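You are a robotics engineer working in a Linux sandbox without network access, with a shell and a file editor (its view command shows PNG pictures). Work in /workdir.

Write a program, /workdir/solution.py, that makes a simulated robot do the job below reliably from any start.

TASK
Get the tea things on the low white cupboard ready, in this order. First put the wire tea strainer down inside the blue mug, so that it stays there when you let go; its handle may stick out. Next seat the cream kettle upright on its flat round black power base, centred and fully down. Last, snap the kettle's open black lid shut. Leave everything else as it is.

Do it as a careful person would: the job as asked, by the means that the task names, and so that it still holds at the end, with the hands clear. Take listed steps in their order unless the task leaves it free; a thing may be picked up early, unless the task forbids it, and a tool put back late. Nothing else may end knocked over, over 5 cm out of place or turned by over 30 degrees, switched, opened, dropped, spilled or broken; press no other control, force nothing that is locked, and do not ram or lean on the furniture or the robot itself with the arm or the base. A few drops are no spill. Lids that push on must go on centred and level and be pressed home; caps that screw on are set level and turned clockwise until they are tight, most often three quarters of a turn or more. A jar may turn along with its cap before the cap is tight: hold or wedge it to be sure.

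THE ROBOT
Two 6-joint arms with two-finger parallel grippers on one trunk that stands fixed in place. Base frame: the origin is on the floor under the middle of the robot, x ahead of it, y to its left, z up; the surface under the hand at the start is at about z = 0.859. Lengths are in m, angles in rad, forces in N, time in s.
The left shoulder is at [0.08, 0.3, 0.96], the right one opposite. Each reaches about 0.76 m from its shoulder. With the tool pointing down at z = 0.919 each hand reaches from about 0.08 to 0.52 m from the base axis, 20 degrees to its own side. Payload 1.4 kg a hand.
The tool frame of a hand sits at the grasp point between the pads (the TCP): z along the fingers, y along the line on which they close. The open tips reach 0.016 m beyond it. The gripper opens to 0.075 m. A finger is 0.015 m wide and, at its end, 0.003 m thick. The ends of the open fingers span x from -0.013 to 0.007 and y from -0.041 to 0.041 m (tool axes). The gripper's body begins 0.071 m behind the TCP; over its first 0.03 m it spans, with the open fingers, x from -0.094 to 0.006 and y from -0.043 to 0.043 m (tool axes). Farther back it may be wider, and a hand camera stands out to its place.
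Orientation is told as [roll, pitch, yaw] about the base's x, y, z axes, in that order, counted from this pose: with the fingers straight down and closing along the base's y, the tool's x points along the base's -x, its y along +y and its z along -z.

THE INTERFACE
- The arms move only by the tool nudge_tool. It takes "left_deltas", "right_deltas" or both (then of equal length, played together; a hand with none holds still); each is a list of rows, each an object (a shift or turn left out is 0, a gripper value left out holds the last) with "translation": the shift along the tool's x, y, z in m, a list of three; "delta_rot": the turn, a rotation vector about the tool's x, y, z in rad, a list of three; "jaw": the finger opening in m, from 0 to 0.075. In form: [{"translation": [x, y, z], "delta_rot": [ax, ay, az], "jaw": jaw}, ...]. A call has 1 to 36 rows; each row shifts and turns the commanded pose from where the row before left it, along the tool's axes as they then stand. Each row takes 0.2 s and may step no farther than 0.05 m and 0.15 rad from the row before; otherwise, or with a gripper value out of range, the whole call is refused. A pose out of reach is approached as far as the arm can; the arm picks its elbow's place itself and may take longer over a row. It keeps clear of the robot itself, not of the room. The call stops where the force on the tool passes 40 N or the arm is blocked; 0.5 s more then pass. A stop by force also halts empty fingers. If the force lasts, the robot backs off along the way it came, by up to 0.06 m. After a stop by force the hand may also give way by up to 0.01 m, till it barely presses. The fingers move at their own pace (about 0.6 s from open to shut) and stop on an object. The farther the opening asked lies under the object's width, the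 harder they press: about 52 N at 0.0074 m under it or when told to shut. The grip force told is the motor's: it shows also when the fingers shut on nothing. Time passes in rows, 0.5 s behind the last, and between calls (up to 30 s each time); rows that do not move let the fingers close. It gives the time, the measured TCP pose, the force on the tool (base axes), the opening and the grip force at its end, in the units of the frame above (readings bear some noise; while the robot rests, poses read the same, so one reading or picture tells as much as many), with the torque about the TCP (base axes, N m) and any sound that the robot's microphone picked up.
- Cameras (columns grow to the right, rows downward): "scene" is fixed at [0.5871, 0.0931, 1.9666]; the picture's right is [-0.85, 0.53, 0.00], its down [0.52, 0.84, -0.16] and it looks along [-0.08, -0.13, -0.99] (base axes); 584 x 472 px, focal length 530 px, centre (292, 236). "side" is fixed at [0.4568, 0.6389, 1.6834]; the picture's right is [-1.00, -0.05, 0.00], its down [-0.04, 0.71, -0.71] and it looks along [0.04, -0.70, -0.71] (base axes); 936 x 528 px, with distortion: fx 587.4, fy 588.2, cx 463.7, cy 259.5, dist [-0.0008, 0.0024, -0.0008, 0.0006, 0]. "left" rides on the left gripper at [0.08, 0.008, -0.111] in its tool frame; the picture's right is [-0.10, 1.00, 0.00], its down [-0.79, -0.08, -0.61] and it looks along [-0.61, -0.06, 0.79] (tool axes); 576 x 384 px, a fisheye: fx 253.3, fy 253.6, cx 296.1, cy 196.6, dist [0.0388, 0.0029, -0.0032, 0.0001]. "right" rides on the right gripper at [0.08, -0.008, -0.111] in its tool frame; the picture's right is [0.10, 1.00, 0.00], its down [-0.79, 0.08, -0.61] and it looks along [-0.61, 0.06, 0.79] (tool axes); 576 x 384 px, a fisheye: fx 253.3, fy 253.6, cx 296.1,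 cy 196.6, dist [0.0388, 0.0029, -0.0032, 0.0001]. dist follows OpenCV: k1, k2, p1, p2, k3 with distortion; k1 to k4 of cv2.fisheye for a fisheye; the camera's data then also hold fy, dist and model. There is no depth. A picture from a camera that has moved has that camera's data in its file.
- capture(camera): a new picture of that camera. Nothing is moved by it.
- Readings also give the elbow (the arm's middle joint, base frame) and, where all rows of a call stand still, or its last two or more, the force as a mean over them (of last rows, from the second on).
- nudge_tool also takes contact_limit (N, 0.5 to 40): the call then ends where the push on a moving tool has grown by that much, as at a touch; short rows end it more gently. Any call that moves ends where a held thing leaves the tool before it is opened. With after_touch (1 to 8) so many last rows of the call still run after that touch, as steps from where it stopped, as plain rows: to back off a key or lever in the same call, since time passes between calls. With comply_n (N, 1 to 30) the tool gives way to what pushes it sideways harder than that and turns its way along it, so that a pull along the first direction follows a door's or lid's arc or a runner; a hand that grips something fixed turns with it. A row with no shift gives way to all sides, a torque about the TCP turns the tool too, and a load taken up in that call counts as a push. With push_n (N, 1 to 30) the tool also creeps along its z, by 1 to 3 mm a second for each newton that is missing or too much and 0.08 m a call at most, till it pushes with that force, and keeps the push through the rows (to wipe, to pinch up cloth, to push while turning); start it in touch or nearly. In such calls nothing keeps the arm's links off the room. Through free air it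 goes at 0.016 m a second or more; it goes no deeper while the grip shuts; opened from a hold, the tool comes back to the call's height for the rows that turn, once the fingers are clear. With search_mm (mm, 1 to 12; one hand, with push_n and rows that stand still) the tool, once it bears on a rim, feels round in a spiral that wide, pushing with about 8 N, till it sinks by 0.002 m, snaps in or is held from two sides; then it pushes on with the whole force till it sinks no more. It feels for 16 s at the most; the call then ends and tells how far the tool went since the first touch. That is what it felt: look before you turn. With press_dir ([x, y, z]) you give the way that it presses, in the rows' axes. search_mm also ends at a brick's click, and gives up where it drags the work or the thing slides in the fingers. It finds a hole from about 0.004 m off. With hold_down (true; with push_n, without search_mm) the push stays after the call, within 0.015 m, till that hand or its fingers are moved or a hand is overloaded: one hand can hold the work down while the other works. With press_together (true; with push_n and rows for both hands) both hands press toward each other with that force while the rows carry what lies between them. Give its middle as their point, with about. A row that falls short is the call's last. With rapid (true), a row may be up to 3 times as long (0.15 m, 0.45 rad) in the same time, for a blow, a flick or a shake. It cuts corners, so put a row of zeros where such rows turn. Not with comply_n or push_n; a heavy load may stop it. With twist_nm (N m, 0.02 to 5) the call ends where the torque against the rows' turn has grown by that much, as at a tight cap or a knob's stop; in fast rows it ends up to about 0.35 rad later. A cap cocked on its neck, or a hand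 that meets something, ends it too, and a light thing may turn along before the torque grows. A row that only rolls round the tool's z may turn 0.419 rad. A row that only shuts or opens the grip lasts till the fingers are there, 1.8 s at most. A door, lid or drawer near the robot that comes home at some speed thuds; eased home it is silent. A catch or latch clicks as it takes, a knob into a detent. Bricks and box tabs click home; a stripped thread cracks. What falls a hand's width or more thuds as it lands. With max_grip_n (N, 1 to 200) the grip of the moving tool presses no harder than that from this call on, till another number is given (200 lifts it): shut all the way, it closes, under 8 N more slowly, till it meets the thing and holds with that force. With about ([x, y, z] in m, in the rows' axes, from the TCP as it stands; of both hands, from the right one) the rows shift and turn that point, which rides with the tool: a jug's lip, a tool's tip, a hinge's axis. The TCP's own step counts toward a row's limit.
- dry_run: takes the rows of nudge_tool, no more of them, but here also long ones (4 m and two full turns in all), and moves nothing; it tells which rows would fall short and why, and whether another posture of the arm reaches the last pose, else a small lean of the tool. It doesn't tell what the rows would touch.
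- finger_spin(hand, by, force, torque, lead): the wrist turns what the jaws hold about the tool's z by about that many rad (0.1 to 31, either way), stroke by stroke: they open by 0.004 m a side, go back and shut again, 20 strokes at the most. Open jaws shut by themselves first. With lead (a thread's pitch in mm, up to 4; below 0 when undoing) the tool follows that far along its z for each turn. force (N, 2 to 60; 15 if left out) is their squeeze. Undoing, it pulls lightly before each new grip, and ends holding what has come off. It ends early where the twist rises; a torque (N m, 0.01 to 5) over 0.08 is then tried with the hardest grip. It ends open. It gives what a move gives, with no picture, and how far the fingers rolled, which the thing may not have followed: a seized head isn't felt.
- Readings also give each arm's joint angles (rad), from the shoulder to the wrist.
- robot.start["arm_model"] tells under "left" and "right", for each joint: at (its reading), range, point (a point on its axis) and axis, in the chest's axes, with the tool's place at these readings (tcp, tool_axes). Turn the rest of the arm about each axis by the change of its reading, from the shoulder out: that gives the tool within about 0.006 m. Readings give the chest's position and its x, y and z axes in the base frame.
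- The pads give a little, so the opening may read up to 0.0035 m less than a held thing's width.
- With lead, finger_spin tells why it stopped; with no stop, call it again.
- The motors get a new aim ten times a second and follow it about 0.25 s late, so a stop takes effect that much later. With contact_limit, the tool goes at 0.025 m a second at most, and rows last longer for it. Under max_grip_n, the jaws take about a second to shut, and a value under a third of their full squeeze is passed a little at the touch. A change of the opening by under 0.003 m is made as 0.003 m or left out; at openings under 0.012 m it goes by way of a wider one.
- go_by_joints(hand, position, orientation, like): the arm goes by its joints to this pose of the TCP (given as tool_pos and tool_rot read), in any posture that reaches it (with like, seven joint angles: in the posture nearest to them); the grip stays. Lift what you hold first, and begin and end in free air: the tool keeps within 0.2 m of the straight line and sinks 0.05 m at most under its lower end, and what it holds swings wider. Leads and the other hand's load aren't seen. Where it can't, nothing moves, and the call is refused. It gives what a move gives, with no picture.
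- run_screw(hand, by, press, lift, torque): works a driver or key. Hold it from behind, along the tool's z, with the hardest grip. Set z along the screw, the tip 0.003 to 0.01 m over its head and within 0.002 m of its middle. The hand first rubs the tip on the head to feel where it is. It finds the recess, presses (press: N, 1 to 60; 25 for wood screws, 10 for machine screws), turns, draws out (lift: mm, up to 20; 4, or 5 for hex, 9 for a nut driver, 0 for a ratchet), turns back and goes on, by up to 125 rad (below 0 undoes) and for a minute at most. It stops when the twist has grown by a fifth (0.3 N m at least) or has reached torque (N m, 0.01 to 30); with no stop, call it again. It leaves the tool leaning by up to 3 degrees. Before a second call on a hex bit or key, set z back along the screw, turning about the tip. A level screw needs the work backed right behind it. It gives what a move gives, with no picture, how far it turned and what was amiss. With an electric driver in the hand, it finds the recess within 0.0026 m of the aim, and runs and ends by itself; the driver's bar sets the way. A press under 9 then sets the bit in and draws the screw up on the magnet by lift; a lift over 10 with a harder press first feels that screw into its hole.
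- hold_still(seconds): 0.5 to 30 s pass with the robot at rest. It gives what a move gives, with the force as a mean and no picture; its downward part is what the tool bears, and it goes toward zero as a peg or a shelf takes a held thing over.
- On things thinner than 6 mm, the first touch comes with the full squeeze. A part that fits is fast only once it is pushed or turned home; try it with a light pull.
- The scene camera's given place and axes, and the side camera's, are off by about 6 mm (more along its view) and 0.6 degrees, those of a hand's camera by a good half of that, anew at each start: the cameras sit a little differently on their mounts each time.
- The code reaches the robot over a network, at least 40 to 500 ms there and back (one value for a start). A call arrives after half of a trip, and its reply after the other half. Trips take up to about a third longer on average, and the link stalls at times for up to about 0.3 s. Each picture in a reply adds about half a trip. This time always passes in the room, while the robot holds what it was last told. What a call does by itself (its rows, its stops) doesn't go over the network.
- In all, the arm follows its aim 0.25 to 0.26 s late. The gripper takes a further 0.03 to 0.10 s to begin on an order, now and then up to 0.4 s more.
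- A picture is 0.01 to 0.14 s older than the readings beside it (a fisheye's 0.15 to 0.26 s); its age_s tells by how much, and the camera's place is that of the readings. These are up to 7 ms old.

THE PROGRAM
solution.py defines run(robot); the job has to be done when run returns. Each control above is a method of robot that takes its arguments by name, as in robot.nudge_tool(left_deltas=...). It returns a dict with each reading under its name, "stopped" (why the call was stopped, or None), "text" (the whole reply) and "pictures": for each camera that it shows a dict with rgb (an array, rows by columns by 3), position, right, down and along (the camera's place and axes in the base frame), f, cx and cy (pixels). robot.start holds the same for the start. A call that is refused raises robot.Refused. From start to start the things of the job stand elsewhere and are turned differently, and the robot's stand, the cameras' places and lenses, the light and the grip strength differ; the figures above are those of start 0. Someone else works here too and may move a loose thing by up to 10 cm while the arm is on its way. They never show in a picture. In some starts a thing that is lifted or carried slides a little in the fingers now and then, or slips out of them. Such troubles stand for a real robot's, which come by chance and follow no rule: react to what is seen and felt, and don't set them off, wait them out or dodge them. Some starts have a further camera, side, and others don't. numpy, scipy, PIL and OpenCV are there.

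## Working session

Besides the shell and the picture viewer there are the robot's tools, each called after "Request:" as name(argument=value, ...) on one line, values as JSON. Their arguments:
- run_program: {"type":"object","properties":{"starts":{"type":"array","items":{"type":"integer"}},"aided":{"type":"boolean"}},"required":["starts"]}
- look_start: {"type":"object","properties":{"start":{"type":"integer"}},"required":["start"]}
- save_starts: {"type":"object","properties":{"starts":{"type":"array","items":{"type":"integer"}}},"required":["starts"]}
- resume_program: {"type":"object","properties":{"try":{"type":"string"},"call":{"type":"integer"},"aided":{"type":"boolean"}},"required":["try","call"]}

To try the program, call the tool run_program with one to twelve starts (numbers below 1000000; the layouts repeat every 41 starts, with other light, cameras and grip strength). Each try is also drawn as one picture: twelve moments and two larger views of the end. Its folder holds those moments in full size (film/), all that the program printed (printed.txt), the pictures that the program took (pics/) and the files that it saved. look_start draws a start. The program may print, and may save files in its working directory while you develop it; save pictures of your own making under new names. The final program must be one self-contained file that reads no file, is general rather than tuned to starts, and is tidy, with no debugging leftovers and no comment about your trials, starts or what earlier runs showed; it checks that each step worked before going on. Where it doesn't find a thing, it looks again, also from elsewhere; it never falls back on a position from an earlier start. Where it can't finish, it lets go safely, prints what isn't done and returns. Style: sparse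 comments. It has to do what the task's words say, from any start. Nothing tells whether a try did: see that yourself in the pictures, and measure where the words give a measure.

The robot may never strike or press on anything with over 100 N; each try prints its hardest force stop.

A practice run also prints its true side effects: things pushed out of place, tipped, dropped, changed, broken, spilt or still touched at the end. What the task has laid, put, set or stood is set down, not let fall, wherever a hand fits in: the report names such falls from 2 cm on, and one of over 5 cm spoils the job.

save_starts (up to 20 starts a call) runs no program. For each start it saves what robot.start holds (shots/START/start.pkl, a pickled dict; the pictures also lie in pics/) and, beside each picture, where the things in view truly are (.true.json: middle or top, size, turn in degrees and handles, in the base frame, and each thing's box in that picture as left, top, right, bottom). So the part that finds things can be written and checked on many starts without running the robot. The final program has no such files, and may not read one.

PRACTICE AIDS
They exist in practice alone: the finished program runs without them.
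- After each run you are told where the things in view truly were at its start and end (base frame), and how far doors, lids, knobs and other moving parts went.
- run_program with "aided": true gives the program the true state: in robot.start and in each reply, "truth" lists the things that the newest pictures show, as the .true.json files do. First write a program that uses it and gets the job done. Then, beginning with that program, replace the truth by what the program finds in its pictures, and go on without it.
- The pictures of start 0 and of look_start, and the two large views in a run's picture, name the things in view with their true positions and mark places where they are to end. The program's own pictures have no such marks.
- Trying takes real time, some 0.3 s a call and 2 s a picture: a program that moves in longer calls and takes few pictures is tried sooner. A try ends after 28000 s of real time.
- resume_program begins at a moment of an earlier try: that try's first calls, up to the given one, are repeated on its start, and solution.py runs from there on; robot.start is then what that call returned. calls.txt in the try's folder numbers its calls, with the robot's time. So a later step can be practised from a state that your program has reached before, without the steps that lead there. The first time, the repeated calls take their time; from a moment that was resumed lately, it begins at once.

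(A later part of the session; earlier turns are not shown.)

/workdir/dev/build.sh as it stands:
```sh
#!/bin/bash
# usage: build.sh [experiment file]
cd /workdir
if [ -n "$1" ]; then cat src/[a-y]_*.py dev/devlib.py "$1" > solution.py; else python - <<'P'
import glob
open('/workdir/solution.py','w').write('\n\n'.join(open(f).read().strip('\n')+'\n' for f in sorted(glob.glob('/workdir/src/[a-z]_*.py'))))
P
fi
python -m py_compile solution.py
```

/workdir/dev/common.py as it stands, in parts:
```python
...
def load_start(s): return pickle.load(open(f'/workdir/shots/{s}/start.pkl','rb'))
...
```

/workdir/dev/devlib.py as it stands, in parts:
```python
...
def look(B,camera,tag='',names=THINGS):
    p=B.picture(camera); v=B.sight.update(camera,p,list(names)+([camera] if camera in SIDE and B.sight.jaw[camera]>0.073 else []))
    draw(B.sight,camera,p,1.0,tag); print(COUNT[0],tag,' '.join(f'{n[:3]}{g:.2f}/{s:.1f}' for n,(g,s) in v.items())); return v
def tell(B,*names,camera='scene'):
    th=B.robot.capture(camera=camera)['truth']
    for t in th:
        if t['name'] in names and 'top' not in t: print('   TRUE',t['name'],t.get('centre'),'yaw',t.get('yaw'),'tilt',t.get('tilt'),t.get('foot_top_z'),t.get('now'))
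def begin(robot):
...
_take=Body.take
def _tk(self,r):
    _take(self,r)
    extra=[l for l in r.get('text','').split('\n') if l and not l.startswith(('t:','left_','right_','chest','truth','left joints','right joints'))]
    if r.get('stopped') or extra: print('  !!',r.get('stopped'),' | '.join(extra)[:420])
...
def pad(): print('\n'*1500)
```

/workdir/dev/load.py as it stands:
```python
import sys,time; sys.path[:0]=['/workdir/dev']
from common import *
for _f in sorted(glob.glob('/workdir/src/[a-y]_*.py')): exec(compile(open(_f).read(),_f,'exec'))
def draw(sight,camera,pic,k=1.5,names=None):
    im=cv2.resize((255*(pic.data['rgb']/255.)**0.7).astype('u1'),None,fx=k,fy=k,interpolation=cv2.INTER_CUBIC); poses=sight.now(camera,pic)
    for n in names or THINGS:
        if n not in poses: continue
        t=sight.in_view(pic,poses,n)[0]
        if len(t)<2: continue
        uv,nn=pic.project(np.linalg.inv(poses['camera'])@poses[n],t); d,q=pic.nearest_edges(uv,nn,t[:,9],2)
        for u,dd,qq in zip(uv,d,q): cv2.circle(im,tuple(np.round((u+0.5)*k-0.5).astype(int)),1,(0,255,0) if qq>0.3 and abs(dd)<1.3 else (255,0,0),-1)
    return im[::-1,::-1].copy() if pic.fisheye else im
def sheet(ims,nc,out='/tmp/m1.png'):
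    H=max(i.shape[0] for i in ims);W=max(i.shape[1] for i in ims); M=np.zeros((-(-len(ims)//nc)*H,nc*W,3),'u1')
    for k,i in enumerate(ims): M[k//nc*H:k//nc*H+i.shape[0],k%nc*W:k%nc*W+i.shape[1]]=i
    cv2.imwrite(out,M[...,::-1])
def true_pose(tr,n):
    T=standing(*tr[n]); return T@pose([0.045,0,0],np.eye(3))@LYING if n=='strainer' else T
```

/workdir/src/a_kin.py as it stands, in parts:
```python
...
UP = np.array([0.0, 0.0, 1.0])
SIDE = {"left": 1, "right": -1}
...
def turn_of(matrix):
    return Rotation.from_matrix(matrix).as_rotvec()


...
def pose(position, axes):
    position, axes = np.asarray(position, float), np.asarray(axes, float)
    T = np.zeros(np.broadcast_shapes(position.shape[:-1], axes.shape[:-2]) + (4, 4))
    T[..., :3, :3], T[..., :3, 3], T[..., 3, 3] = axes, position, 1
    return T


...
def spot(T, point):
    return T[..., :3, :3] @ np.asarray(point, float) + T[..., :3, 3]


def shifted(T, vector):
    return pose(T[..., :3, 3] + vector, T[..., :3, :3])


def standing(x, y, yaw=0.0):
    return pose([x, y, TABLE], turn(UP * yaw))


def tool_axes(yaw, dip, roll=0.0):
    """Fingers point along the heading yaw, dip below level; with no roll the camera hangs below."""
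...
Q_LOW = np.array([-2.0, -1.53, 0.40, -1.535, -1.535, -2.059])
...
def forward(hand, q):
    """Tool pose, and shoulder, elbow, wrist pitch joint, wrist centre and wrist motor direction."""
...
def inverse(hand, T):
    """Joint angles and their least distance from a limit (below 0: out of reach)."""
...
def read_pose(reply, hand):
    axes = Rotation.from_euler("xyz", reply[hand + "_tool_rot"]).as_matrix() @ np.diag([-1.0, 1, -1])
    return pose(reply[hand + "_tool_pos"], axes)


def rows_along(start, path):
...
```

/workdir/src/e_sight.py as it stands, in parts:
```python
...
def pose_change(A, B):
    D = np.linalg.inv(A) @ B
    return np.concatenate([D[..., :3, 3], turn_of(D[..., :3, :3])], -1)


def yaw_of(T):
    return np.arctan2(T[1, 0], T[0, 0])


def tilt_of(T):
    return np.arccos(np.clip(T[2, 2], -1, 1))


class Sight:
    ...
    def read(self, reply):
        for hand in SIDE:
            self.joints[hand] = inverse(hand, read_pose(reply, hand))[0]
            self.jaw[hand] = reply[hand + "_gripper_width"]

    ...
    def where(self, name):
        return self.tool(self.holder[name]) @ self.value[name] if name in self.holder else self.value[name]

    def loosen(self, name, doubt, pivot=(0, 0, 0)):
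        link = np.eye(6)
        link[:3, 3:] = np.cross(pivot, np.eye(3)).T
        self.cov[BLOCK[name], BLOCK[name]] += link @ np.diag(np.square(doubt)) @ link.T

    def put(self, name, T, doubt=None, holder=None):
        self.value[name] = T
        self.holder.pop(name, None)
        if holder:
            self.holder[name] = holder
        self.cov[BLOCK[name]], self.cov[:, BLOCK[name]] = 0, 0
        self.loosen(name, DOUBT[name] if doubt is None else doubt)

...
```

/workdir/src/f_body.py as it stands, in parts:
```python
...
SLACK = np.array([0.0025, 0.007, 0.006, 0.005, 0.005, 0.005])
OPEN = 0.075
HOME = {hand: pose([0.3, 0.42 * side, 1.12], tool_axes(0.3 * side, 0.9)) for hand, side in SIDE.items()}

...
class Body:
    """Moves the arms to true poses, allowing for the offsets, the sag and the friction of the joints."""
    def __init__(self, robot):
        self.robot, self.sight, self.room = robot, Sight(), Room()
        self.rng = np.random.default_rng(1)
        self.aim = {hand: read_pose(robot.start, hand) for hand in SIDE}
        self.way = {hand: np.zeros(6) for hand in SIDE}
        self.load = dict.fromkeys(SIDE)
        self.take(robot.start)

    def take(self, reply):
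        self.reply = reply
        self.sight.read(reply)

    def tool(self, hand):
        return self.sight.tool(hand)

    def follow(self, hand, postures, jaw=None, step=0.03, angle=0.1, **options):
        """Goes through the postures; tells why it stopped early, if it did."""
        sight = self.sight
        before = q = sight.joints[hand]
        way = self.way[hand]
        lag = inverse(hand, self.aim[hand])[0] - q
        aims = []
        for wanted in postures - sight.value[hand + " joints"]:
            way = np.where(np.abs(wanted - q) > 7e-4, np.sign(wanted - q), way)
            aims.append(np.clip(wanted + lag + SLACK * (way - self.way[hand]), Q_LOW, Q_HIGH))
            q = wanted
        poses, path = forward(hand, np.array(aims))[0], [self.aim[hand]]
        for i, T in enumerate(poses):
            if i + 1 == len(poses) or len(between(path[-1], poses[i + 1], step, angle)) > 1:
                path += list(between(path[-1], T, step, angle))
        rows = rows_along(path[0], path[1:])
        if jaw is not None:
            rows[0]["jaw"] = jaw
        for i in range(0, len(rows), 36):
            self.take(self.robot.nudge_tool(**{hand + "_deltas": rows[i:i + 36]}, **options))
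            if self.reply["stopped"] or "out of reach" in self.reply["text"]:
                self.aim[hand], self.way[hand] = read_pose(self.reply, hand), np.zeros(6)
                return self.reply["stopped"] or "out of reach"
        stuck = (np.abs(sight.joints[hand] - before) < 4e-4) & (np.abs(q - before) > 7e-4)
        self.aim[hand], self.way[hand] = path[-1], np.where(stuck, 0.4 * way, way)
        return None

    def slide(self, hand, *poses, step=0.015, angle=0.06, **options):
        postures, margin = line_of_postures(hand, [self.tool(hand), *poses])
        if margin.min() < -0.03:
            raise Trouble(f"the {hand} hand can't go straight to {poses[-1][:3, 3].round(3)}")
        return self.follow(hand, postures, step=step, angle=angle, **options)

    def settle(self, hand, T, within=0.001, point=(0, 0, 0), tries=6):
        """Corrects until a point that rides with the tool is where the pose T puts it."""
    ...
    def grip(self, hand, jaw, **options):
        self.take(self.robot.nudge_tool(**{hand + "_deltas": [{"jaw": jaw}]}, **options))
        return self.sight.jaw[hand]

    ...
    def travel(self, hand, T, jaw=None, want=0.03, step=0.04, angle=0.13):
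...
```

```bash
cd /workdir; python - <<'E'
s=open('src/f_body.py').read()
s=s.replace('''OPEN = 0.075
''','''STIFFNESS = np.array([80.0, 80.0, 70.0, 24.0, 10.0, 10.0])
OPEN = 0.075
''')
s=s.replace('''        self.load = dict.fromkeys(SIDE)
''','''        self.load = dict.fromkeys(SIDE)
        self.weight, self.centre = 0.0, np.zeros(3)
''')
s=s.replace('''    def follow(self, hand, postures, jaw=None, step=0.03, angle=0.1, **options):
        """Goes through the postures; tells why it stopped early, if it did."""
''','''    def sag(self, hand, q):
        """How far each joint gives for a newton of the load."""
        heights = spot(forward(hand, q + 1e-4 * np.eye(7, 6))[0], self.centre)[:, 2]
        return (heights[:6] - heights[6]) / 1e-4 / STIFFNESS

    def follow(self, hand, postures, jaw=None, step=0.03, angle=0.1, weight=None, batch=36, **options):
        """Goes through the postures; tells why it stopped early, if it did."""
''')
s=s.replace('''        lag = inverse(hand, self.aim[hand])[0] - q
        aims = []
''','''        lag = inverse(hand, self.aim[hand])[0] - q - SLACK * way - self.weight * self.sag(hand, q)
        self.weight = self.weight if weight is None else weight
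        aims = []
''')
s=s.replace("wanted + lag + SLACK * (way - self.way[hand]), Q_LOW","wanted + lag + SLACK * way + self.weight * self.sag(hand, wanted), Q_LOW")
s=s.replace("range(0, len(rows), 36)","range(0, len(rows), batch)").replace("rows[i:i + 36]","rows[i:i + batch]")
open('src/f_body.py','w').write(s)
s=open('dev/devlib.py').read()
s=s.replace("'truth','left joints'","'truth','stops so far','left joints'")
open('dev/devlib.py','w').write(s)
E
cat > dev/exp2.py <<'E'
def run(robot):
    B,S=begin(robot); h='left'; LOG=[]
    look(B,h)
    back=lambda T,d: T@pose([0,0,-d],np.eye(3))
    tipz,dip=0.122,0.55
    def grasp():
        K=S.where('kettle'); R=K[:3,:3]@tool_axes(np.pi,dip)
        r=np.interp(tipz,[0.08,0.19],[0.0726,0.0594])
        return pose(spot(K,[r-0.001,0,tipz])-R@[-0.008,0,0.016],R)
    B.travel(h,back(grasp(),0.13)); look(B,h,'pre')
    B.slide(h,back(grasp(),0.08)); B.settle(h,back(grasp(),0.08)); look(B,h,'pre2')
    B.slide(h,back(grasp(),0.003)); B.settle(h,grasp(),tries=2)
    print('jaw',B.grip(h,0.0),B.reply['left_grip_force'],B.reply['left_force'],S.joints[h]); S.loosen('kettle',[0.002]*3+[0.01]*3); look(B,h,'gripped'); tell(B,'kettle')
    S.put('kettle',np.linalg.inv(B.tool(h))@S.where('kettle'),[0.002]*3+[0.01]*3,h)
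    K0=S.where('kettle'); K0=standing(*K0[:2,3],yaw_of(K0)); G0=S.value['kettle']; B.centre=spot(G0,[0.005,0,0.08])
    def state(tag):
        S.loosen('kettle',[0.001]*3+[0.02,0.06,0.02],(0.11,0,0.16)); S.loosen(h+' joints',[0.003,0.006,0.006,0.006,0.005,0.005]); look(B,h,tag)
        d=pose_change(B.aim[h],read_pose(B.reply,h)); lag=inverse(h,B.aim[h])[0]-S.joints[h]
        print('  ',B.reply['left_force'],S.jaw[h],'est',S.where('kettle')[:3,3],np.degrees(tilt_of(S.where('kettle'))).round(1),'slip',pose_change(G0,S.value['kettle']).round(3),'lag',(lag*1e3).round(0),'W',(lag/B.sag(h,S.joints[h]))[1:].round(1),f'err {np.linalg.norm(d[:3]):.3f} {np.linalg.norm(d[3:]):.2f}'); tell(B,'kettle')
    def to(K,**kw): return B.slide(h,K@np.linalg.inv(S.value['kettle']),batch=2,**kw)
    for dz,w in ((0.005,4),(0.015,8),(0.03,9),(0.03,9),(0.03,9)):
        to(shifted(K0,[0,0,dz]),weight=w); state(f'lift {dz} {w}')
    for n in (1,2,3):
        B.take(robot.nudge_tool(left_deltas=[{}]*n)); print('zero',n,B.reply['stopped'])
    Kb=S.where('base'); K1=standing(*Kb[:2,3],yaw_of(K0)-0.1)
    for k in (0.25,0.5,0.75,1,1,1):
        K=standing(*(K0[:2,3]*(1-k)+k*K1[:2,3]),yaw_of(K0)-0.1*k)
        if to(shifted(K,[0,0,0.038])): break
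        state(f'carry {k}')
    for n in (1,2,3,4,6):
        B.take(robot.nudge_tool(left_deltas=[{}]*n)); print('zero',n,B.reply['stopped'])
        if B.reply['stopped']: break
    pad()
E
dev/build.sh dev/exp2.py; cat > dev/pr.sh <<'E'
#!/bin/bash
for d in /workdir/runs/$1*; do echo "== $d"; grep -v '^$' $d/printed.txt | sed -E "${2:-s/ mug0.*//}" | cut -c1-${3:-260}; done
E
chmod +x dev/pr.sh
```

```text
(no output)
```

Request:
run_program(starts=[7], aided=true)

```text
start 7: the program ran to its end; ended at 91 s after 68 calls; force stops 0; side effects: kettle is still touched; picture: runs/012_start7/film.png
truly, at the start (base frame, m): tea strainer middle [0.44, -0.13, 0.884], turned -90.0 degrees; mug top [0.593, -0.114, 0.867], turned 155.0 degrees; kettle middle [0.519, 0.07, 0.958], turned -180.0 degrees; kettle base top [0.702, 0.293, 0.877], turned 133.0 degrees; kettle lid middle [0.497, 0.069, 1.116], turned to 81.9 degrees (shut 0.0, open 82.0); kettle switch middle [0.495, 0.167, 0.882], turned to -0.0 degrees (shut 0.0, open 14.0); blender speed dial middle [0.477, -0.29, 0.945], turned to 0.0 degrees (shut 0.0, open 120.0); right cupboard door middle [0.367, -0.244, 0.67], turned to 0.0 degrees (shut 0.0, open 108.0); left cupboard door middle [0.367, 0.204, 0.67], turned to 0.0 degrees (shut 0.0, open 108.0); blender middle [0.57, -0.29, 0.935], turned -90.0 degrees; blender drive middle [0.57, -0.29, 1.006], turned to 0.0 degrees (shut 0.0, open 180.0); kettle base middle [0.702, 0.293, 0.871], turned 133.0 degrees; blender jug middle [0.57, -0.315, 1.113], turned -90.0 degrees; mug middle [0.577, -0.106, 0.907], turned 155.0 degrees; kettle base cord middle [0.712, 0.156, 0.902]; blender lid middle [0.57, -0.29, 1.222], turned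 -90.0 degrees
truly, at the end (base frame, m): tea strainer middle [0.44, -0.13, 0.884], turned -90.0 degrees; mug top [0.593, -0.114, 0.867], turned 155.0 degrees; kettle middle [0.552, 0.149, 0.963], turned 176.0 degrees; kettle base top [0.703, 0.294, 0.877], turned 134.0 degrees; kettle lid middle [0.538, 0.151, 1.122], turned to 81.9 degrees (shut 0.0, open 82.0); kettle switch middle [0.532, 0.247, 0.887], turned to 0.0 degrees (shut 0.0, open 14.0); kettle base cord middle [0.722, 0.16, 0.897]; kettle base middle [0.703, 0.294, 0.871], turned 134.0 degrees; blender speed dial middle [0.477, -0.29, 0.945], turned to 0.0 degrees (shut 0.0, open 120.0); blender jug middle [0.57, -0.315, 1.113], turned -90.0 degrees; mug middle [0.577, -0.106, 0.907], turned 155.0 degrees; blender lid middle [0.57, -0.29, 1.222], turned -90.0 degrees; blender drive middle [0.57, -0.29, 1.006], turned to 0.0 degrees (shut 0.0, open 180.0); kettle base plug middle [0.828, 0.11, 1.02], turned -90.0 degrees; left cupboard door middle [0.367, 0.204, 0.67], turned to 0.0 degrees (shut 0.0, open 108.0); blender middle [0.57, -0.29, 0.935], turned -90.0 degrees
truly, parts that move: kettle lid turns from 0 (shut) to 82 (open) degrees: 81.9 at the start, 81.7 to 81.9 on the way, 81.9 at the end; kettle switch turns from 0 (shut) to 14 (open) degrees: -0 at the start, -0 to -0 on the way, 0 at the end; blender speed dial turns from 0 (shut) to 120 (open) degrees: 0 at the start, 0 to 0 on the way, 0 at the end; right cupboard door turns from 0 (shut) to 108 (open) degrees: 0 at the start, 0 to 0 on the way, 0 at the end; left cupboard door turns from 0 (shut) to 108 (open) degrees: 0 at the start, 0 to 0 on the way, 0 at the end; blender drive turns from 0 (shut) to 180 (open) degrees: 0 at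 the start, 0 to 0 on the way, 0 at the end
ilt 1 [0.859, 1.061] None
10 lift 0.03 9 ket0.87/0.6 mug0.85/1.0 bas0.92/0.9 str0.84/0.6 ble0.89/0.3
   [-5.2, 3.1, -9.7] 0.0198 est [0.5451 0.0638 0.864 ] 2.5 slip [-0.017  0.005  0.01   0.02   0.105 -0.019] lag [  6. -11. -43.   9.  26.  -4.] W [ 1.8  7.  -1.2  3.2 98.9] err 0.023 0.06
   TRUE kettle [0.51, 0.066, 0.962] yaw 180.0 tilt 2 [0.859, 1.065] None
zero 1 None
zero 2 None
zero 3 None
11 carry 0.25 ket0.92/0.5 mug0.81/1.0 bas0.98/0.7 str0.00/0.0 ble1.00/0.2
   [-0.9, -0.1, -10.9] 0.0198 est [0.5627 0.1138 0.8711] 8.1 slip [-0.003  0.005  0.001  0.022  0.023 -0.019] lag [ 10. -33. -62. -47.  27.  21.] W [   5.1    9.5    5.5    5.2 -156.3] err 0.052 0.14
   TRUE kettle [0.536, 0.119, 0.973] yaw 178.0 tilt 9 [0.858, 1.087] None
  !! stopped in row 2 (left hand): the arm was blocked; the commanded pose is now the measured one stopped in row 2 (left hand): the arm was blocked; the commanded pose is now the measured one
zero 1 None
zero 2 None
zero 3 None
zero 4 None
zero 6 None
```

```bash
cd /workdir; dev/pr.sh 012
```

```text
== /workdir/runs/012_start7
1  ket0.86/0.8
2  ket0.81/0.7
3 pre ket0.95/0.9
4 pre2 ket0.91/0.8
jaw 0.0198 51.7 [-0.5, -0.2, 0.8] [-0.6693  0.1888  1.8753  0.1631  0.5669 -0.4006]
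5 gripped ket0.90/0.5
   TRUE kettle [0.519, 0.068, 0.958] yaw -179.0 tilt 0 [0.86, 1.056] None
6 lift 0.005 4 ket0.92/0.5
solution.py:977: RuntimeWarning: divide by zero encountered in divide
  print('  ',B.reply['left_force'],S.jaw[h],'est',S.where('kettle')[:3,3],np.degrees(tilt_of(S.where('kettle'))).round(1),'slip',pose_change(G0,S.value['kettle']).round(3),'lag',(lag*1e3).round(0),'W',(lag/B.sag(h,S.joints[h]))[1:].round(1),f'err {np.linalg.no
   [-0.2, 0.9, -6.9] 0.0198 est [0.5564 0.0645 0.8606] 0.2 slip [-0.002  0.     0.001  0.002  0.011  0.002] lag [ -4. -32. -37. -41.  34.  10.] W [  5.    5.7   4.6   4.5 -51.1] err 0.039 0.11
   TRUE kettle [0.517, 0.068, 0.958] yaw -179.0 tilt 0 [0.86, 1.056] None
7 lift 0.015 8 ket0.96/0.5
   [0.3, -0.1, -11.9] 0.0198 est [0.5487 0.0696 0.8641] 2.7 slip [ 0.    -0.    -0.001  0.     0.001  0.001] lag [   1.  -67.  -54. -113.   51.   15.] W [  10.7    8.4   13.2    6.5 -140. ] err 0.076 0.23
   TRUE kettle [0.512, 0.071, 0.963] yaw -179.0 tilt 3 [0.858, 1.067] None
8 lift 0.03 9 ket0.96/0.4
   [0.9, 0.0, -13.3] 0.0198 est [0.5384 0.0755 0.8677] 4.9 slip [ 0.001 -0.    -0.001  0.001 -0.002  0.002] lag [   1.  -83.  -70. -184.   76.   10.] W [  13.5   10.9   22.1    9.5 -616.8] err 0.104 0.34
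   TRUE kettle [0.506, 0.075, 0.967] yaw -180.0 tilt 5 [0.858, 1.076] None
  !! stopped in row 1 (left hand): the arm was blocked; the commanded pose is now the measured one stopped in row 1 (left hand): the arm was blocked; the commanded pose is now the measured one
9 lift 0.03 9 ket0.88/0.6
   [-1.5, -0.2, -1.5] 0.0198 est [0.538 0.067 0.863] 2.1 slip [-0.016  0.004  0.01   0.016  0.098 -0.015] lag [-0. -1. -0.  1.  1.  1.] W [  0.1   0.   -0.1   0.1 -61.6] err 0.000 0.00
   TRUE kettle [0.502, 0.069, 0.96] yaw 178.0 tilt 1 [0.859, 1.061] None
10 lift 0.03 9 ket0.87/0.6
   [-5.2, 3.1, -9.7] 0.0198 est [0.5451 0.0638 0.864 ] 2.5 slip [-0.017  0.005  0.01   0.02   0.105 -0.019] lag [  6. -11. -43.   9.  26.  -4.] W [ 1.8  7.  -1.2  3.2 98.9] err 0.023 0.06
   TRUE kettle [0.51, 0.066, 0.962] yaw 180.0 tilt 2 [0.859, 1.065] None
zero 1 None
zero 2 None
zero 3 None
11 carry 0.25 ket0.92/0.5
   [-0.9, -0.1, -10.9] 0.0198 est [0.5627 0.1138 0.8711] 8.1 slip [-0.003  0.005  0.001  0.022  0.023 -0.019] lag [ 10. -33. -62. -47.  27.  21.] W [   5.1    9.5    5.5    5.2 -156.3] err 0.052 0.14
   TRUE kettle [0.536, 0.119, 0.973] yaw 178.0 tilt 9 [0.858, 1.087] None
  !! stopped in row 2 (left hand): the arm was blocked; the commanded pose is now the measured one stopped in row 2 (left hand): the arm was blocked; the commanded pose is now the measured one
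zero 1 None
zero 2 None
zero 3 None
zero 4 None
zero 6 None
```

```bash
cd /workdir; export OMP_NUM_THREADS=1; cat > /tmp/k.py <<'E'
exec(open('/workdir/dev/load.py').read())
h='left'
def jac(q):
    T=forward(h,q+1e-5*np.eye(7,6))[0]
    return np.array([np.r_[T[j,:3,3]-T[6,:3,3],turn_of(T[j,:3,:3]@T[6,:3,:3].T)]/1e-5 for j in range(6)])
for F,M,q,lag in (([-3.4,3.8,-7.5],[-.42,-.14,.03],[-0.76,0.3,1.6,0.45,0.58,-0.53],[2,-15,-30,-27,26,22]),
  ([-3.0,4.0,-9.2],[-.32,.02,.02],[-0.75,0.35,1.48,0.58,0.56,-0.52],[1,-23,-48,-48,45,21]),
  ([-1.2,.8,-11.4],[-.21,.14,-.01],[-.75,.34,1.45,.63,.56,-.52],[2,-50,-54,-91,69,11]),
  ([0.5,0.1,-12.4],[-0.12,0.66,-0.09],[-.75,.38,1.45,.7,.5,-.6],[2,-66,-81,-115,79,-25]),
  ([3.7,-4.5,-7.6],[-0.13,0.47,-0.01],[-.76,.34,1.45,.6,.56,-.52],[-6,-75,-44,-149,89,7])):
    tau=jac(np.array(q))@np.r_[F,M]; print(tau, -tau/np.array(lag)*1e3)
st=load_start(2); print({k:(v if k!='left' and k!='right' else '...') for k,v in st['arm_model'].items()}); print(st.keys()); print(st['text'][-900:])
E
python /tmp/k.py
```

```text
[ 0.5976  2.8555  3.5521  1.5532 -0.1825 -0.1788] [-298.8123  190.3639  118.4043   57.5246    7.0178    8.1269]
[ 0.7919  3.8392  4.2269  1.8824 -0.2849 -0.0901] [-791.9031  166.9237   88.0612   39.2157    6.3313    4.2926]
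[-0.0226  5.1338  4.4843  1.6162 -0.761  -0.1287] [ 11.2875 102.6752  83.0432  17.7605  11.0283  11.7016]
[ 0.0888  6.0342  4.7469  1.6204 -1.0245 -0.0097] [-44.4037  91.4271  58.6042  14.0908  12.9688  -0.3867]
[-0.7608  4.1625  2.0543  0.1069 -1.0842 -0.2969] [-126.8037   55.4998   46.6885    0.7175   12.1821   42.4162]
{'left': '...', 'right': '...'}
dict_keys(['stopped', 'text', 't', 'left_tool_pos', 'left_tool_rot', 'left_force', 'left_wrist_torque', 'left_gripper_width', 'left_grip_force', 'left_joint angles', 'left_elbow', 'right_tool_pos', 'right_tool_rot', 'right_force', 'right_wrist_torque', 'right_gripper_width', 'right_grip_force', 'right_joint angles', 'right_elbow', 'chest position', 'chest axes', 'pictures', 'arm_model'])
t: 0.0
left_tool_pos: [0.3984, 0.299, 0.8855]
left_tool_rot: [-0.005, -0.005, -0.005]
left_force: [0.1, 0.8, 0.0]
left_wrist_torque: [0.0, 0.01, 0.03]
left_gripper_width: 0.0749
left_grip_force: 0.0
left_joint angles: [0.0, 0.466, 0.0, 1.625, 1.044, 1.566, -0.005]
left_elbow: [0.1989, 0.3001, 1.196]
right_tool_pos: [0.3062, -0.2991, 0.8845]
right_tool_rot: [0.007, -0.004, 0.005]
right_force: [-0.4, 0.2, -0.3]
right_wrist_torque: [0.02, 0.01, -0.01]
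right_gripper_width: 0.0749
right_grip_force: 0.1
right_joint angles: [0.0, 0.14, 0.0, 2.065, 0.934, 1.564, -0.005]
right_elbow: [0.1171, -0.2999, 1.2211]
chest position: [-0.0001, -0.0001, 0.9599]
chest axes: [[1.0, 0.0, 0.0], [0.0, 1.0, 0.0], [0.0, 0.0, 1.0]]
```

```bash
cd /workdir; ls runs/007_start2/pics | grep left.png | tr '\n' ' '; echo; sed -n 172,189p runs/007_start2/calls.txt | tr '\n' ';'; echo; ls runs/012_start7/pics | grep left.png | tr '\n' ' '; sed -n 28,68p runs/012_start7/calls.txt | tr '\n' ';'; cat > solution.py <<'E'
def run(robot):
    print(robot.start['stopped']); print([l for l in robot.start['text'].split('\n') if not l.startswith(('right','chest'))])
E
```

```text
000_left.png 009_left.png 013_left.png 017_left.png 025_left.png 029_left.png 033_left.png 037_left.png 041_left.png 045_left.png 049_left.png 053_left.png 069_left.png 073_left.png 083_left.png 095_left.png 099_left.png 103_left.png 107_left.png 111_left.png 115_left.png 119_left.png 123_left.png 138_left.png 141_left.png 149_left.png 160_left.png 164_left.png 168_left.png 172_left.png 176_left.png 180_left.png 184_left.png 188_left.png 203_left.png 
172 212.0 s capture;173 214.1 s nudge_tool;174 215.3 s hold_still;175 215.4 s capture;176 216.2 s capture;177 231.9 s hold_still;178 232.0 s capture;179 234.3 s nudge_tool;180 236.1 s nudge_tool;181 237.0 s nudge_tool;182 238.2 s nudge_tool;183 239.1 s nudge_tool;184 239.2 s capture;185 240.5 s nudge_tool;186 243.4 s nudge_tool;187 243.5 s capture;188 245.4 s hold_still;189 245.5 s capture;
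000_left.png 009_left.png 013_left.png 020_left.png 028_left.png 033_left.png 038_left.png 043_left.png 048_left.png 053_left.png 066_left.png 28 40.6 s capture;29 41.8 s capture;30 43.3 s nudge_tool;31 44.6 s nudge_tool;32 46.0 s hold_still;33 46.3 s capture;34 47.5 s capture;35 49.0 s nudge_tool;36 50.4 s nudge_tool;37 51.8 s hold_still;38 52.1 s capture;39 53.3 s capture;40 54.8 s nudge_tool;41 56.4 s nudge_tool;42 57.9 s hold_still;43 58.2 s capture;44 59.8 s capture;45 61.3 s nudge_tool;46 62.3 s nudge_tool;47 63.7 s hold_still;48 64.1 s capture;49 65.5 s capture;50 66.8 s nudge_tool;51 68.1 s nudge_tool;52 69.5 s nudge_tool;53 70.8 s nudge_tool;54 72.2 s nudge_tool;55 73.4 s nudge_tool;56 74.7 s nudge_tool;57 75.8 s nudge_tool;58 77.2 s hold_still;59 77.5 s capture;60 78.7 s capture;61 80.2 s nudge_tool;62 81.6 s nudge_tool;63 83.4 s nudge_tool;64 84.5 s nudge_tool;65 85.8 s nudge_tool;66 87.3 s nudge_tool;67 89.0 s nudge_tool;68 91.2 s nudge_tool;
```

```bash
cd /workdir; sed -i 's/STIFFNESS = .*/STIFFNESS = np.array([80.0, 80.0, 75.0, 20.0, 10.0, 10.0])/' src/f_body.py; cat > dev/exp4.py <<'E'
def run(robot):
    B=Body(robot); S=B.sight; h='left'
    K0=standing(0.5505,0.068,np.pi); T0=B.tool(h); G=np.linalg.inv(T0)@K0; B.centre=spot(G,[0.005,0,0.08])
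    def state(tag):
        M=read_pose(B.reply,h); d=pose_change(B.aim[h],M); lag=inverse(h,B.aim[h])[0]-S.joints[h]; K=M@G
        print(tag,B.reply['left_force'],B.reply['left_wrist_torque'],S.jaw[h],'K',K[:3,3],np.degrees(tilt_of(K)).round(1),'lag',(lag*1e3).round(0),'W',(lag/B.sag(h,S.joints[h]+1e-9))[1:5].round(1),f'err {np.linalg.norm(d[:3]):.3f} {np.linalg.norm(d[3:]):.2f}',f"t{B.reply['t']}")
    def to(K,**kw):
        r=B.slide(h,K@np.linalg.inv(G),step=0.045,angle=0.14,**kw)
        if r: B.weight=0
        return r
    for W in (14,17):
        to(shifted(K0,[0,0,0.03]),weight=W); state(f'lift {W}'); tell(B,'kettle')
        for i in range(2):
            if B.weight and not to(shifted(K0,[0,0,0.03])): state('fix')
        tell(B,'kettle')
        for n in (1,3,8):
            if not B.weight: break
            B.take(robot.nudge_tool(left_deltas=[{}]*n)); print('zero',n,B.reply['stopped'])
            if B.reply['stopped']: B.weight=0; B.aim[h]=read_pose(B.reply,h)
        if B.weight: to(shifted(K0,[0,0.04,0.03])); state('side')
        if B.weight: to(shifted(K0,[0,0.0,0.03])); state('side')
        to(K0,weight=0); state('down'); to(K0); to(K0); state('down')
    pad()
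E
dev/build.sh dev/exp4.py
```

```text
(no output)
```

Request:
resume_program(try="012_start7", call=27, aided=true)

```text
start 7: the program ran to its end; ended at 58 s after 15 calls; force stops 0; side effects: kettle is still touched; picture: runs/013_start7/film.png
truly, at the start (base frame, m): tea strainer middle [0.44, -0.13, 0.884], turned -90.0 degrees; mug top [0.593, -0.114, 0.867], turned 155.0 degrees; kettle middle [0.519, 0.07, 0.958], turned -180.0 degrees; kettle base top [0.702, 0.293, 0.877], turned 133.0 degrees; kettle lid middle [0.497, 0.069, 1.116], turned to 81.9 degrees (shut 0.0, open 82.0); kettle switch middle [0.495, 0.167, 0.882], turned to -0.0 degrees (shut 0.0, open 14.0); blender speed dial middle [0.477, -0.29, 0.945], turned to 0.0 degrees (shut 0.0, open 120.0); right cupboard door middle [0.367, -0.244, 0.67], turned to 0.0 degrees (shut 0.0, open 108.0); left cupboard door middle [0.367, 0.204, 0.67], turned to 0.0 degrees (shut 0.0, open 108.0); blender middle [0.57, -0.29, 0.935], turned -90.0 degrees; blender drive middle [0.57, -0.29, 1.006], turned to 0.0 degrees (shut 0.0, open 180.0); kettle base middle [0.702, 0.293, 0.871], turned 133.0 degrees; blender jug middle [0.57, -0.315, 1.113], turned -90.0 degrees; mug middle [0.577, -0.106, 0.907], turned 155.0 degrees; kettle base cord middle [0.712, 0.156, 0.902]; blender lid middle [0.57, -0.29, 1.222], turned -90.0 degrees
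truly, at the end (base frame, m): tea strainer middle [0.44, -0.13, 0.884], turned -90.0 degrees; mug top [0.593, -0.114, 0.867], turned 155.0 degrees; kettle middle [0.518, 0.065, 0.959], turned 180.0 degrees; kettle base top [0.702, 0.293, 0.877], turned 133.0 degrees; kettle lid middle [0.493, 0.066, 1.117], turned to 81.8 degrees (shut 0.0, open 82.0); kettle switch middle [0.495, 0.161, 0.881], turned to 0.0 degrees (shut 0.0, open 14.0); mug middle [0.577, -0.106, 0.907], turned 155.0 degrees; kettle base cord middle [0.712, 0.156, 0.902]; blender speed dial middle [0.477, -0.29, 0.945], turned to 0.0 degrees (shut 0.0, open 120.0); blender jug middle [0.57, -0.315, 1.113], turned -90.0 degrees; blender lid middle [0.57, -0.29, 1.222], turned -90.0 degrees; blender drive middle [0.57, -0.29, 1.006], turned to 0.0 degrees (shut 0.0, open 180.0); kettle base middle [0.702, 0.293, 0.871], turned 133.0 degrees; blender middle [0.57, -0.29, 0.935], turned -90.0 degrees; kettle base plug middle [0.828, 0.11, 1.02], turned -90.0 degrees; left cupboard door middle [0.367, 0.204, 0.67], turned to 0.0 degrees (shut 0.0, open 108.0)
truly, parts that move: kettle lid turns from 0 (shut) to 82 (open) degrees: 81.9 at the start, 81.8 to 82 on the way, 81.8 at the end; kettle switch turns from 0 (shut) to 14 (open) degrees: -0 at the start, -0 to -0 on the way, 0 at the end; blender speed dial turns from 0 (shut) to 120 (open) degrees: 0 at the start, 0 to 0 on the way, 0 at the end; right cupboard door turns from 0 (shut) to 108 (open) degrees: 0 at the start, 0 to 0 on the way, 0 at the end; left cupboard door turns from 0 (shut) to 108 (open) degrees: 0 at the start, 0 to 0 on the way, 0 at the end; blender drive turns from 0 (shut) to 180 (open) degrees: 0 at the start, 0 to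 0 on the way, 0 at the end
 0.04 t48.1
lift 17 [0.8, 1.9, -15.3] [-0.14, 0.57, -0.07] 0.0198 K [0.5766 0.0703 0.9625] 10.6 lag [   2.  -42. -106.  -72.   25.  -35.] W [ 6.5 16.4  6.1  3.8] err 0.081 0.25 t50.0
   TRUE kettle [0.525, 0.073, 1.052] yaw -176.0 tilt 11 [0.931, 1.173] None
fix [-5.8, 5.1, -15.6] [-0.02, 0.57, 0.0] 0.0198 K [0.5465 0.077  0.8877] 1.7 lag [  2. -30. -85. -91.  33. -19.] W [ 4.8 14.   9.   4.2] err 0.069 0.22 t52.0
  !! stopped in row 1 (left hand): the arm was blocked; the commanded pose is now the measured one stopped in row 1 (left hand): the arm was blocked; the commanded pose is now the measured one
   TRUE kettle [0.503, 0.067, 0.96] yaw 178.0 tilt 1 [0.859, 1.06] None
down [3.4, -3.8, 0.7] [0.07, 0.92, -0.04] 0.02 K [0.5519 0.07   0.8586] 1.1 lag [ -1.  -5.  20. -13.   2. -10.] W [ 0.8 -3.2  1.2  0.3] err 0.004 0.01 t55.2
down [-0.8, 1.2, -3.8] [0.28, 0.4, -0.06] 0.0198 K [0.552  0.0695 0.8594] 0.3 lag [  2. -27.   6.  11. -17. -37.] W [ 4.2 -0.9 -1.  -2.2] err 0.008 0.05 t57.5
```

```bash
cd /workdir; dev/pr.sh 013 | grep -v -e Runtime -e 'print('
```

```text
== /workdir/runs/013_start7
lift 14 [-1.4, 2.6, -15.0] [-0.23, 0.52, -0.08] 0.0198 K [0.5661 0.0718 0.9445] 6.3 lag [   6.  -29.  -67. -122.   53.  -20.] W [ 4.5 10.5 10.8  7.4] err 0.068 0.24 t42.0
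   TRUE kettle [0.519, 0.074, 1.034] yaw -178.0 tilt 5 [0.926, 1.141] None
  !! stopped in row 2 (left hand): the arm was blocked; the commanded pose is now the measured one stopped in row 2 (left hand): the arm was blocked; the commanded pose is now the measured one
   TRUE kettle [0.498, 0.069, 0.963] yaw 178.0 tilt 3 [0.858, 1.068] None
down [-3.1, -1.4, -0.4] [0.12, 0.4, -0.03] 0.02 K [0.5527 0.0711 0.8585] 1.1 lag [ -0.  -8.  24. -17.   0.  -7.] W [ 1.3 -4.1  1.6  0. ] err 0.004 0.01 t46.0
down [-7.4, 6.6, -4.6] [0.26, 0.33, -0.13] 0.0198 K [0.5516 0.0687 0.859 ] 0.5 lag [ -5.  -9.  -3.  21. -19. -43.] W [ 1.5  0.4 -2.  -2.6] err 0.007 0.04 t48.1
lift 17 [0.8, 1.9, -15.3] [-0.14, 0.57, -0.07] 0.0198 K [0.5766 0.0703 0.9625] 10.6 lag [   2.  -42. -106.  -72.   25.  -35.] W [ 6.5 16.4  6.1  3.8] err 0.081 0.25 t50.0
   TRUE kettle [0.525, 0.073, 1.052] yaw -176.0 tilt 11 [0.931, 1.173] None
fix [-5.8, 5.1, -15.6] [-0.02, 0.57, 0.0] 0.0198 K [0.5465 0.077  0.8877] 1.7 lag [  2. -30. -85. -91.  33. -19.] W [ 4.8 14.   9.   4.2] err 0.069 0.22 t52.0
  !! stopped in row 1 (left hand): the arm was blocked; the commanded pose is now the measured one stopped in row 1 (left hand): the arm was blocked; the commanded pose is now the measured one
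   TRUE kettle [0.503, 0.067, 0.96] yaw 178.0 tilt 1 [0.859, 1.06] None
down [3.4, -3.8, 0.7] [0.07, 0.92, -0.04] 0.02 K [0.5519 0.07   0.8586] 1.1 lag [ -1.  -5.  20. -13.   2. -10.] W [ 0.8 -3.2  1.2  0.3] err 0.004 0.01 t55.2
down [-0.8, 1.2, -3.8] [0.28, 0.4, -0.06] 0.0198 K [0.552  0.0695 0.8594] 0.3 lag [  2. -27.   6.  11. -17. -37.] W [ 4.2 -0.9 -1.  -2.2] err 0.008 0.05 t57.5
```

```bash
cd /workdir; cat > dev/exp4.py <<'E'
def run(robot):
    B=Body(robot); S=B.sight; h='left'
    K0=standing(0.5505,0.068,np.pi); T0=B.tool(h); G=np.linalg.inv(T0)@K0; B.centre=spot(G,[0.005,0,0.08])
    def state(tag):
        M=read_pose(B.reply,h); d=pose_change(B.aim[h],M); lag=inverse(h,B.aim[h])[0]-S.joints[h]; K=M@G
        print(tag,B.reply['left_force'],S.jaw[h],'K',K[:3,3].round(3),np.degrees(tilt_of(K)).round(1),'lag',(lag*1e3).round(0),f'err {np.linalg.norm(d[:3]):.3f} {np.linalg.norm(d[3:]):.2f}')
    def to(K,**kw):
        r=B.slide(h,K@np.linalg.inv(G),step=0.045,angle=0.14,**kw)
        if r: B.weight=0
        return r
    def go(v,n,**kw):
        A=B.aim[h]; P=[shifted(A,np.array(v)*(i+1)) for i in range(n)]; t=B.reply['t']
        r=robot.nudge_tool(left_deltas=rows_along(A,P),**kw); _take(B,r); B.aim[h]=P[-1]
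        state(f"   {v} x{n} {kw} dt{r['t']-t:.1f} {(r['stopped'] or '')[11:16]}")
        if r['stopped']: B.aim[h]=read_pose(r,h); B.way[h]*=0; B.weight=0
        return r['stopped']
    tests=[[([0,0,0],1,{}),([0,0,0],4,{}),([0,0,0.002],1,{}),([0,0,-0.002],1,{}),([0,0,-0.002],4,{})],
           [([0,0.01,0],1,{}),([0,-0.01,0],1,{}),([0,0.01,0],4,{}),([0,-0.04,0],1,{})],
           [([0,0,-0.002],4,dict(rapid=True)),([0,0,0.002],8,dict(rapid=True))],
           [([0,0,-0.002],4,dict(comply_n=30)),([0,0,0.002],8,dict(comply_n=30))],
           [([0,0,-0.002],4,dict(contact_limit=40)),([0,0,0.002],8,dict(contact_limit=40))]]
    for test in tests:
        to(shifted(K0,[0,0,0.02]),weight=12.5); state('lift')
        for v,n,kw in test:
            if go(v,n,**kw): break
        to(K0,weight=0); to(K0); to(K0); state('down')
    pad()
E
dev/build.sh dev/exp4.py
```

```text
(no output)
```

Request:
resume_program(try="012_start7", call=27)

```text
start 7: the program ran to its end; ended at 88 s after 32 calls; force stops 0; side effects: kettle is still touched; picture: runs/014_start7/film.png
truly, at the start (base frame, m): tea strainer middle [0.44, -0.13, 0.884], turned -90.0 degrees; mug top [0.593, -0.114, 0.867], turned 155.0 degrees; kettle middle [0.519, 0.07, 0.958], turned -180.0 degrees; kettle base top [0.702, 0.293, 0.877], turned 133.0 degrees; kettle lid middle [0.497, 0.069, 1.116], turned to 81.9 degrees (shut 0.0, open 82.0); kettle switch middle [0.495, 0.167, 0.882], turned to -0.0 degrees (shut 0.0, open 14.0); blender speed dial middle [0.477, -0.29, 0.945], turned to 0.0 degrees (shut 0.0, open 120.0); right cupboard door middle [0.367, -0.244, 0.67], turned to 0.0 degrees (shut 0.0, open 108.0); left cupboard door middle [0.367, 0.204,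 0.67], turned to 0.0 degrees (shut 0.0, open 108.0); blender middle [0.57, -0.29, 0.935], turned -90.0 degrees; blender drive middle [0.57, -0.29, 1.006], turned to 0.0 degrees (shut 0.0, open 180.0); kettle base middle [0.702, 0.293, 0.871], turned 133.0 degrees; blender jug middle [0.57, -0.315, 1.113], turned -90.0 degrees; mug middle [0.577, -0.106, 0.907], turned 155.0 degrees; kettle base cord middle [0.712, 0.156, 0.902]; blender lid middle [0.57, -0.29, 1.222], turned -90.0 degrees
truly, at the end (base frame, m): tea strainer middle [0.44, -0.13, 0.884], turned -90.0 degrees; mug top [0.593, -0.114, 0.867], turned 155.0 degrees; kettle middle [0.517, 0.066, 0.96], turned 179.0 degrees; kettle base top [0.702, 0.293, 0.877], turned 133.0 degrees; kettle lid middle [0.488, 0.069, 1.117], turned to 81.8 degrees (shut 0.0, open 82.0); kettle switch middle [0.499, 0.162, 0.881], turned to 0.0 degrees (shut 0.0, open 14.0); mug middle [0.577, -0.106, 0.907], turned 155.0 degrees; kettle base cord middle [0.712, 0.156, 0.902]; blender speed dial middle [0.477, -0.29, 0.945], turned to 0.0 degrees (shut 0.0, open 120.0); blender jug middle [0.57, -0.315, 1.113], turned -90.0 degrees; blender lid middle [0.57, -0.29, 1.222], turned -90.0 degrees; blender drive middle [0.57, -0.29, 1.006], turned to 0.0 degrees (shut 0.0, open 180.0); kettle base middle [0.702, 0.293, 0.871], turned 133.0 degrees; blender middle [0.57, -0.29, 0.935], turned -90.0 degrees; left cupboard door middle [0.367, 0.204, 0.67], turned to 0.0 degrees (shut 0.0, open 108.0); kettle base plug middle [0.828, 0.11, 1.02], turned -90.0 degrees
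truly, parts that move: kettle lid turns from 0 (shut) to 82 (open) degrees: 81.9 at the start, 81.7 to 82 on the way, 81.8 at the end; kettle switch turns from 0 (shut) to 14 (open) degrees: -0 at the start, -0 to -0 on the way, 0 at the end; blender speed dial turns from 0 (shut) to 120 (open) degrees: 0 at the start, 0 to 0 on the way, 0 at the end; right cupboard door turns from 0 (shut) to 108 (open) degrees: 0 at the start, 0 to 0 on the way, 0 at the end; left cupboard door turns from 0 (shut) to 108 (open) degrees: 0 at the start, 0 to 0 on the way, 0 at the end; blender drive turns from 0 (shut) to 180 (open) degrees: 0 at the start, 0 to 0 on the way, 0 at the end
.7 lag [0. 0. 0. 0. 0. 0.] err 0.000 0.00
   [0, 0, -0.002] x4 {'comply_n': 30} dt1.7  [0.0, -0.5, -6.7] 0.0198 K [0.529 0.092 0.859] 3.5 lag [-1. -1. 18.  3.  2.  1.] err 0.009 0.02
   [0, 0, 0.002] x8 {'comply_n': 30} dt2.5  [-1.2, 0.8, -12.1] 0.0198 K [0.527 0.093 0.86 ] 4.0 lag [  1. -12. -21.  44.   0.   3.] err 0.008 0.01
  !! stopped in row 1 (left hand): the arm was blocked; the commanded pose is now the measured one stopped in row 1 (left hand): the arm was blocked; the commanded pose is now the measured one
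down [0.7, -0.2, 0.5] 0.0198 K [0.545 0.068 0.856] 1.8 lag [0. 0. 0. 0. 0. 0.] err 0.000 0.00
lift [-3.0, 1.6, -15.4] 0.0198 K [0.542 0.084 0.877] 1.7 lag [  -3.  -71.  -91. -169.   78.    7.] err 0.105 0.34
   [0, 0, -0.002] x4 {'contact_limit': 40} dt2.2 row 4 [-3.2, 0.3, -1.4] 0.02 K [0.515 0.089 0.851] 6.9 lag [   1.  -77.  -72. -274.  115.   14.] err 0.121 0.43
down [-4.0, 3.1, -1.6] 0.0198 K [0.549 0.074 0.858] 1.4 lag [ -4.  -1.  -8. -29. -45. -60.] err 0.017 0.10
```

```bash
cd /workdir; dev/pr.sh 014 | grep -v -e Runtime -e 'print('
```

```text
== /workdir/runs/014_start7
lift [-1.4, 3.6, -15.8] 0.0198 K [0.56  0.073 0.921] 4.3 lag [   4.  -29.  -64. -125.   56.  -17.] err 0.068 0.24
   [0, 0, 0] x1 {} dt1.1  [0.4, 1.1, -13.3] 0.0198 K [0.557 0.076 0.917] 3.5 lag [   5.  -29.  -65. -141.   53.  -16.] err 0.072 0.25
   [0, 0, 0] x4 {} dt1.6  [-0.6, 1.9, -13.5] 0.0198 K [0.557 0.076 0.917] 3.5 lag [   5.  -29.  -64. -142.   53.  -16.] err 0.071 0.25
   [0, 0, 0.002] x1 {} dt1.2  [-0.7, 2.1, -13.2] 0.0198 K [0.556 0.076 0.918] 3.4 lag [   7.  -29.  -65. -144.   52.  -17.] err 0.072 0.26
   [0, 0, -0.002] x1 {} dt1.5 row 1 [-0.3, 0.8, -5.8] 0.0202 K [0.509 0.091 0.86 ] 7.9 lag [   7.  -55.  -88. -284.  113.  -11.] err 0.122 0.45
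down [4.9, -5.2, -2.1] 0.0198 K [0.553 0.07  0.861] 0.6 lag [  1. -34.  27.  20. -37. -27.] err 0.010 0.04
lift [0.2, 1.2, -17.1] 0.0198 K [0.565 0.067 0.927] 6.8 lag [  2. -35. -83. -46.  19. -40.] err 0.062 0.19
   [0, 0.01, 0] x1 {} dt1.1  [7.5, -6.9, -7.3] 0.0198 K [0.566 0.072 0.938] 7.9 lag [ 15. -32. -62. -56.   3. -31.] err 0.053 0.17
   [0, -0.01, 0] x1 {} dt1.1  [-5.5, 5.1, -15.0] 0.0198 K [0.564 0.07  0.938] 7.7 lag [  4. -10. -87. -52.  10. -40.] err 0.055 0.18
   [0, 0.01, 0] x4 {} dt2.2 row 4 [-1.6, -0.2, -7.0] 0.02 K [0.503 0.125 0.858] 6.6 lag [  19.  -60. -109. -236.   43.  -14.] err 0.123 0.42
down [4.7, -2.8, -6.7] 0.0198 K [0.553 0.068 0.861] 0.4 lag [-21. -42.  39.  20. -30. -49.] err 0.018 0.06
  !! stopped in row 4 (left hand): the arm was blocked; the commanded pose is now the measured one stopped in row 4 (left hand): the arm was blocked; the commanded pose is now the measured one
lift [-0.2, 0.4, -6.0] 0.0202 K [0.509 0.084 0.857] 5.9 lag [0. 0. 0. 0. 0. 0.] err 0.000 0.00
   [0, 0, -0.002] x4 {'rapid': True} dt1.7  [-1.1, -0.2, -4.4] 0.0198 K [0.518 0.079 0.861] 3.9 lag [-1.  1. 18. 14. -6.  2.] err 0.011 0.03
   [0, 0, 0.002] x8 {'rapid': True} dt2.5  [-0.7, 1.4, -12.2] 0.0198 K [0.516 0.079 0.862] 4.4 lag [  1.  -7. -25.  56.  -4.   1.] err 0.007 0.03
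down [-1.4, 2.4, -7.4] 0.0198 K [0.551 0.069 0.861] 0.4 lag [ -4. -17.  25. -34.   9. -24.] err 0.003 0.04
  !! stopped in row 4 (left hand): the arm was blocked; the commanded pose is now the measured one stopped in row 4 (left hand): the arm was blocked; the commanded pose is now the measured one
lift [0.1, 0.8, -6.8] 0.0203 K [0.523 0.097 0.859] 4.7 lag [0. 0. 0. 0. 0. 0.] err 0.000 0.00
   [0, 0, -0.002] x4 {'comply_n': 30} dt1.7  [0.0, -0.5, -6.7] 0.0198 K [0.529 0.092 0.859] 3.5 lag [-1. -1. 18.  3.  2.  1.] err 0.009 0.02
   [0, 0, 0.002] x8 {'comply_n': 30} dt2.5  [-1.2, 0.8, -12.1] 0.0198 K [0.527 0.093 0.86 ] 4.0 lag [  1. -12. -21.  44.   0.   3.] err 0.008 0.01
  !! stopped in row 1 (left hand): the arm was blocked; the commanded pose is now the measured one stopped in row 1 (left hand): the arm was blocked; the commanded pose is now the measured one
down [0.7, -0.2, 0.5] 0.0198 K [0.545 0.068 0.856] 1.8 lag [0. 0. 0. 0. 0. 0.] err 0.000 0.00
lift [-3.0, 1.6, -15.4] 0.0198 K [0.542 0.084 0.877] 1.7 lag [  -3.  -71.  -91. -169.   78.    7.] err 0.105 0.34
   [0, 0, -0.002] x4 {'contact_limit': 40} dt2.2 row 4 [-3.2, 0.3, -1.4] 0.02 K [0.515 0.089 0.851] 6.9 lag [   1.  -77.  -72. -274.  115.   14.] err 0.121 0.43
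down [-4.0, 3.1, -1.6] 0.0198 K [0.549 0.074 0.858] 1.4 lag [ -4.  -1.  -8. -29. -45. -60.] err 0.017 0.10
```

```bash
cd /workdir; cat > dev/exp3.py <<'E'
def run(robot):
    B,S=begin(robot); h='left'
    T0=pose([0.6,0.41,0.845],tool_axes(0,0.6))
    T0=pose([0.6,0.405,0.85],tool_axes(-0.25,0.75))
    B.travel(h,shifted(T0,[0,0.02,0.1]),0.0); B.grip(h,0.0); B.slide(h,shifted(T0,[0,0.02,0]),T0)
    def go(vs,tag='',**kw):
        A=B.aim[h]; P=[shifted(A,v) for v in np.cumsum(vs,0)]; t=B.reply['t']
        r=robot.nudge_tool(left_deltas=rows_along(A,P),**kw); _take(B,r); M=read_pose(r,h)
        B.aim[h]=M if r['stopped'] else P[-1]
        d=pose_change(M,P[-1]); lag=inverse(h,P[-1])[0]-S.joints[h]
        print(tag,len(vs),f"dt{r['t']-t:.1f} err {np.linalg.norm(d[:3]):.3f} rot {np.linalg.norm(d[3:]):.2f}",(lag*1e3).round(0),M[:3,3],r['left_force'],(r['stopped'] or '')[11:50]); return r['stopped']
    def unload():
        d=(read_pose(B.reply,h)-B.aim[h])[:3,3]; go([d/4]*4,'unload')
    Y=np.array([0,-1.0,0])
    go([Y*0.02]*2,'touch')
    for i in range(14):
        if go([Y*0.01],'step'): break
    unload(); go([Y*0.025]*3,'load')
    for v in (0,0.002,-0.002,-0.002,0.002,-0.01):
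        if go([Y*v],f'small {v}'): break
    unload(); go([Y*0.02]*7+[Y*0]*10+[-Y*0.02]*7,'there and back'); unload()
    go([Y*0.02]*7+[Y*0]*6,'there and stay'); unload()
    go([Y*0.045]*3,'brisk'); go([Y*0],'zero'); go([Y*0]*8,'zero'); unload()
    go([-Y*0.01]*3); go([UP*0.03]*3)
    pad()
E
dev/build.sh dev/exp3.py
```

```text
(no output)
```

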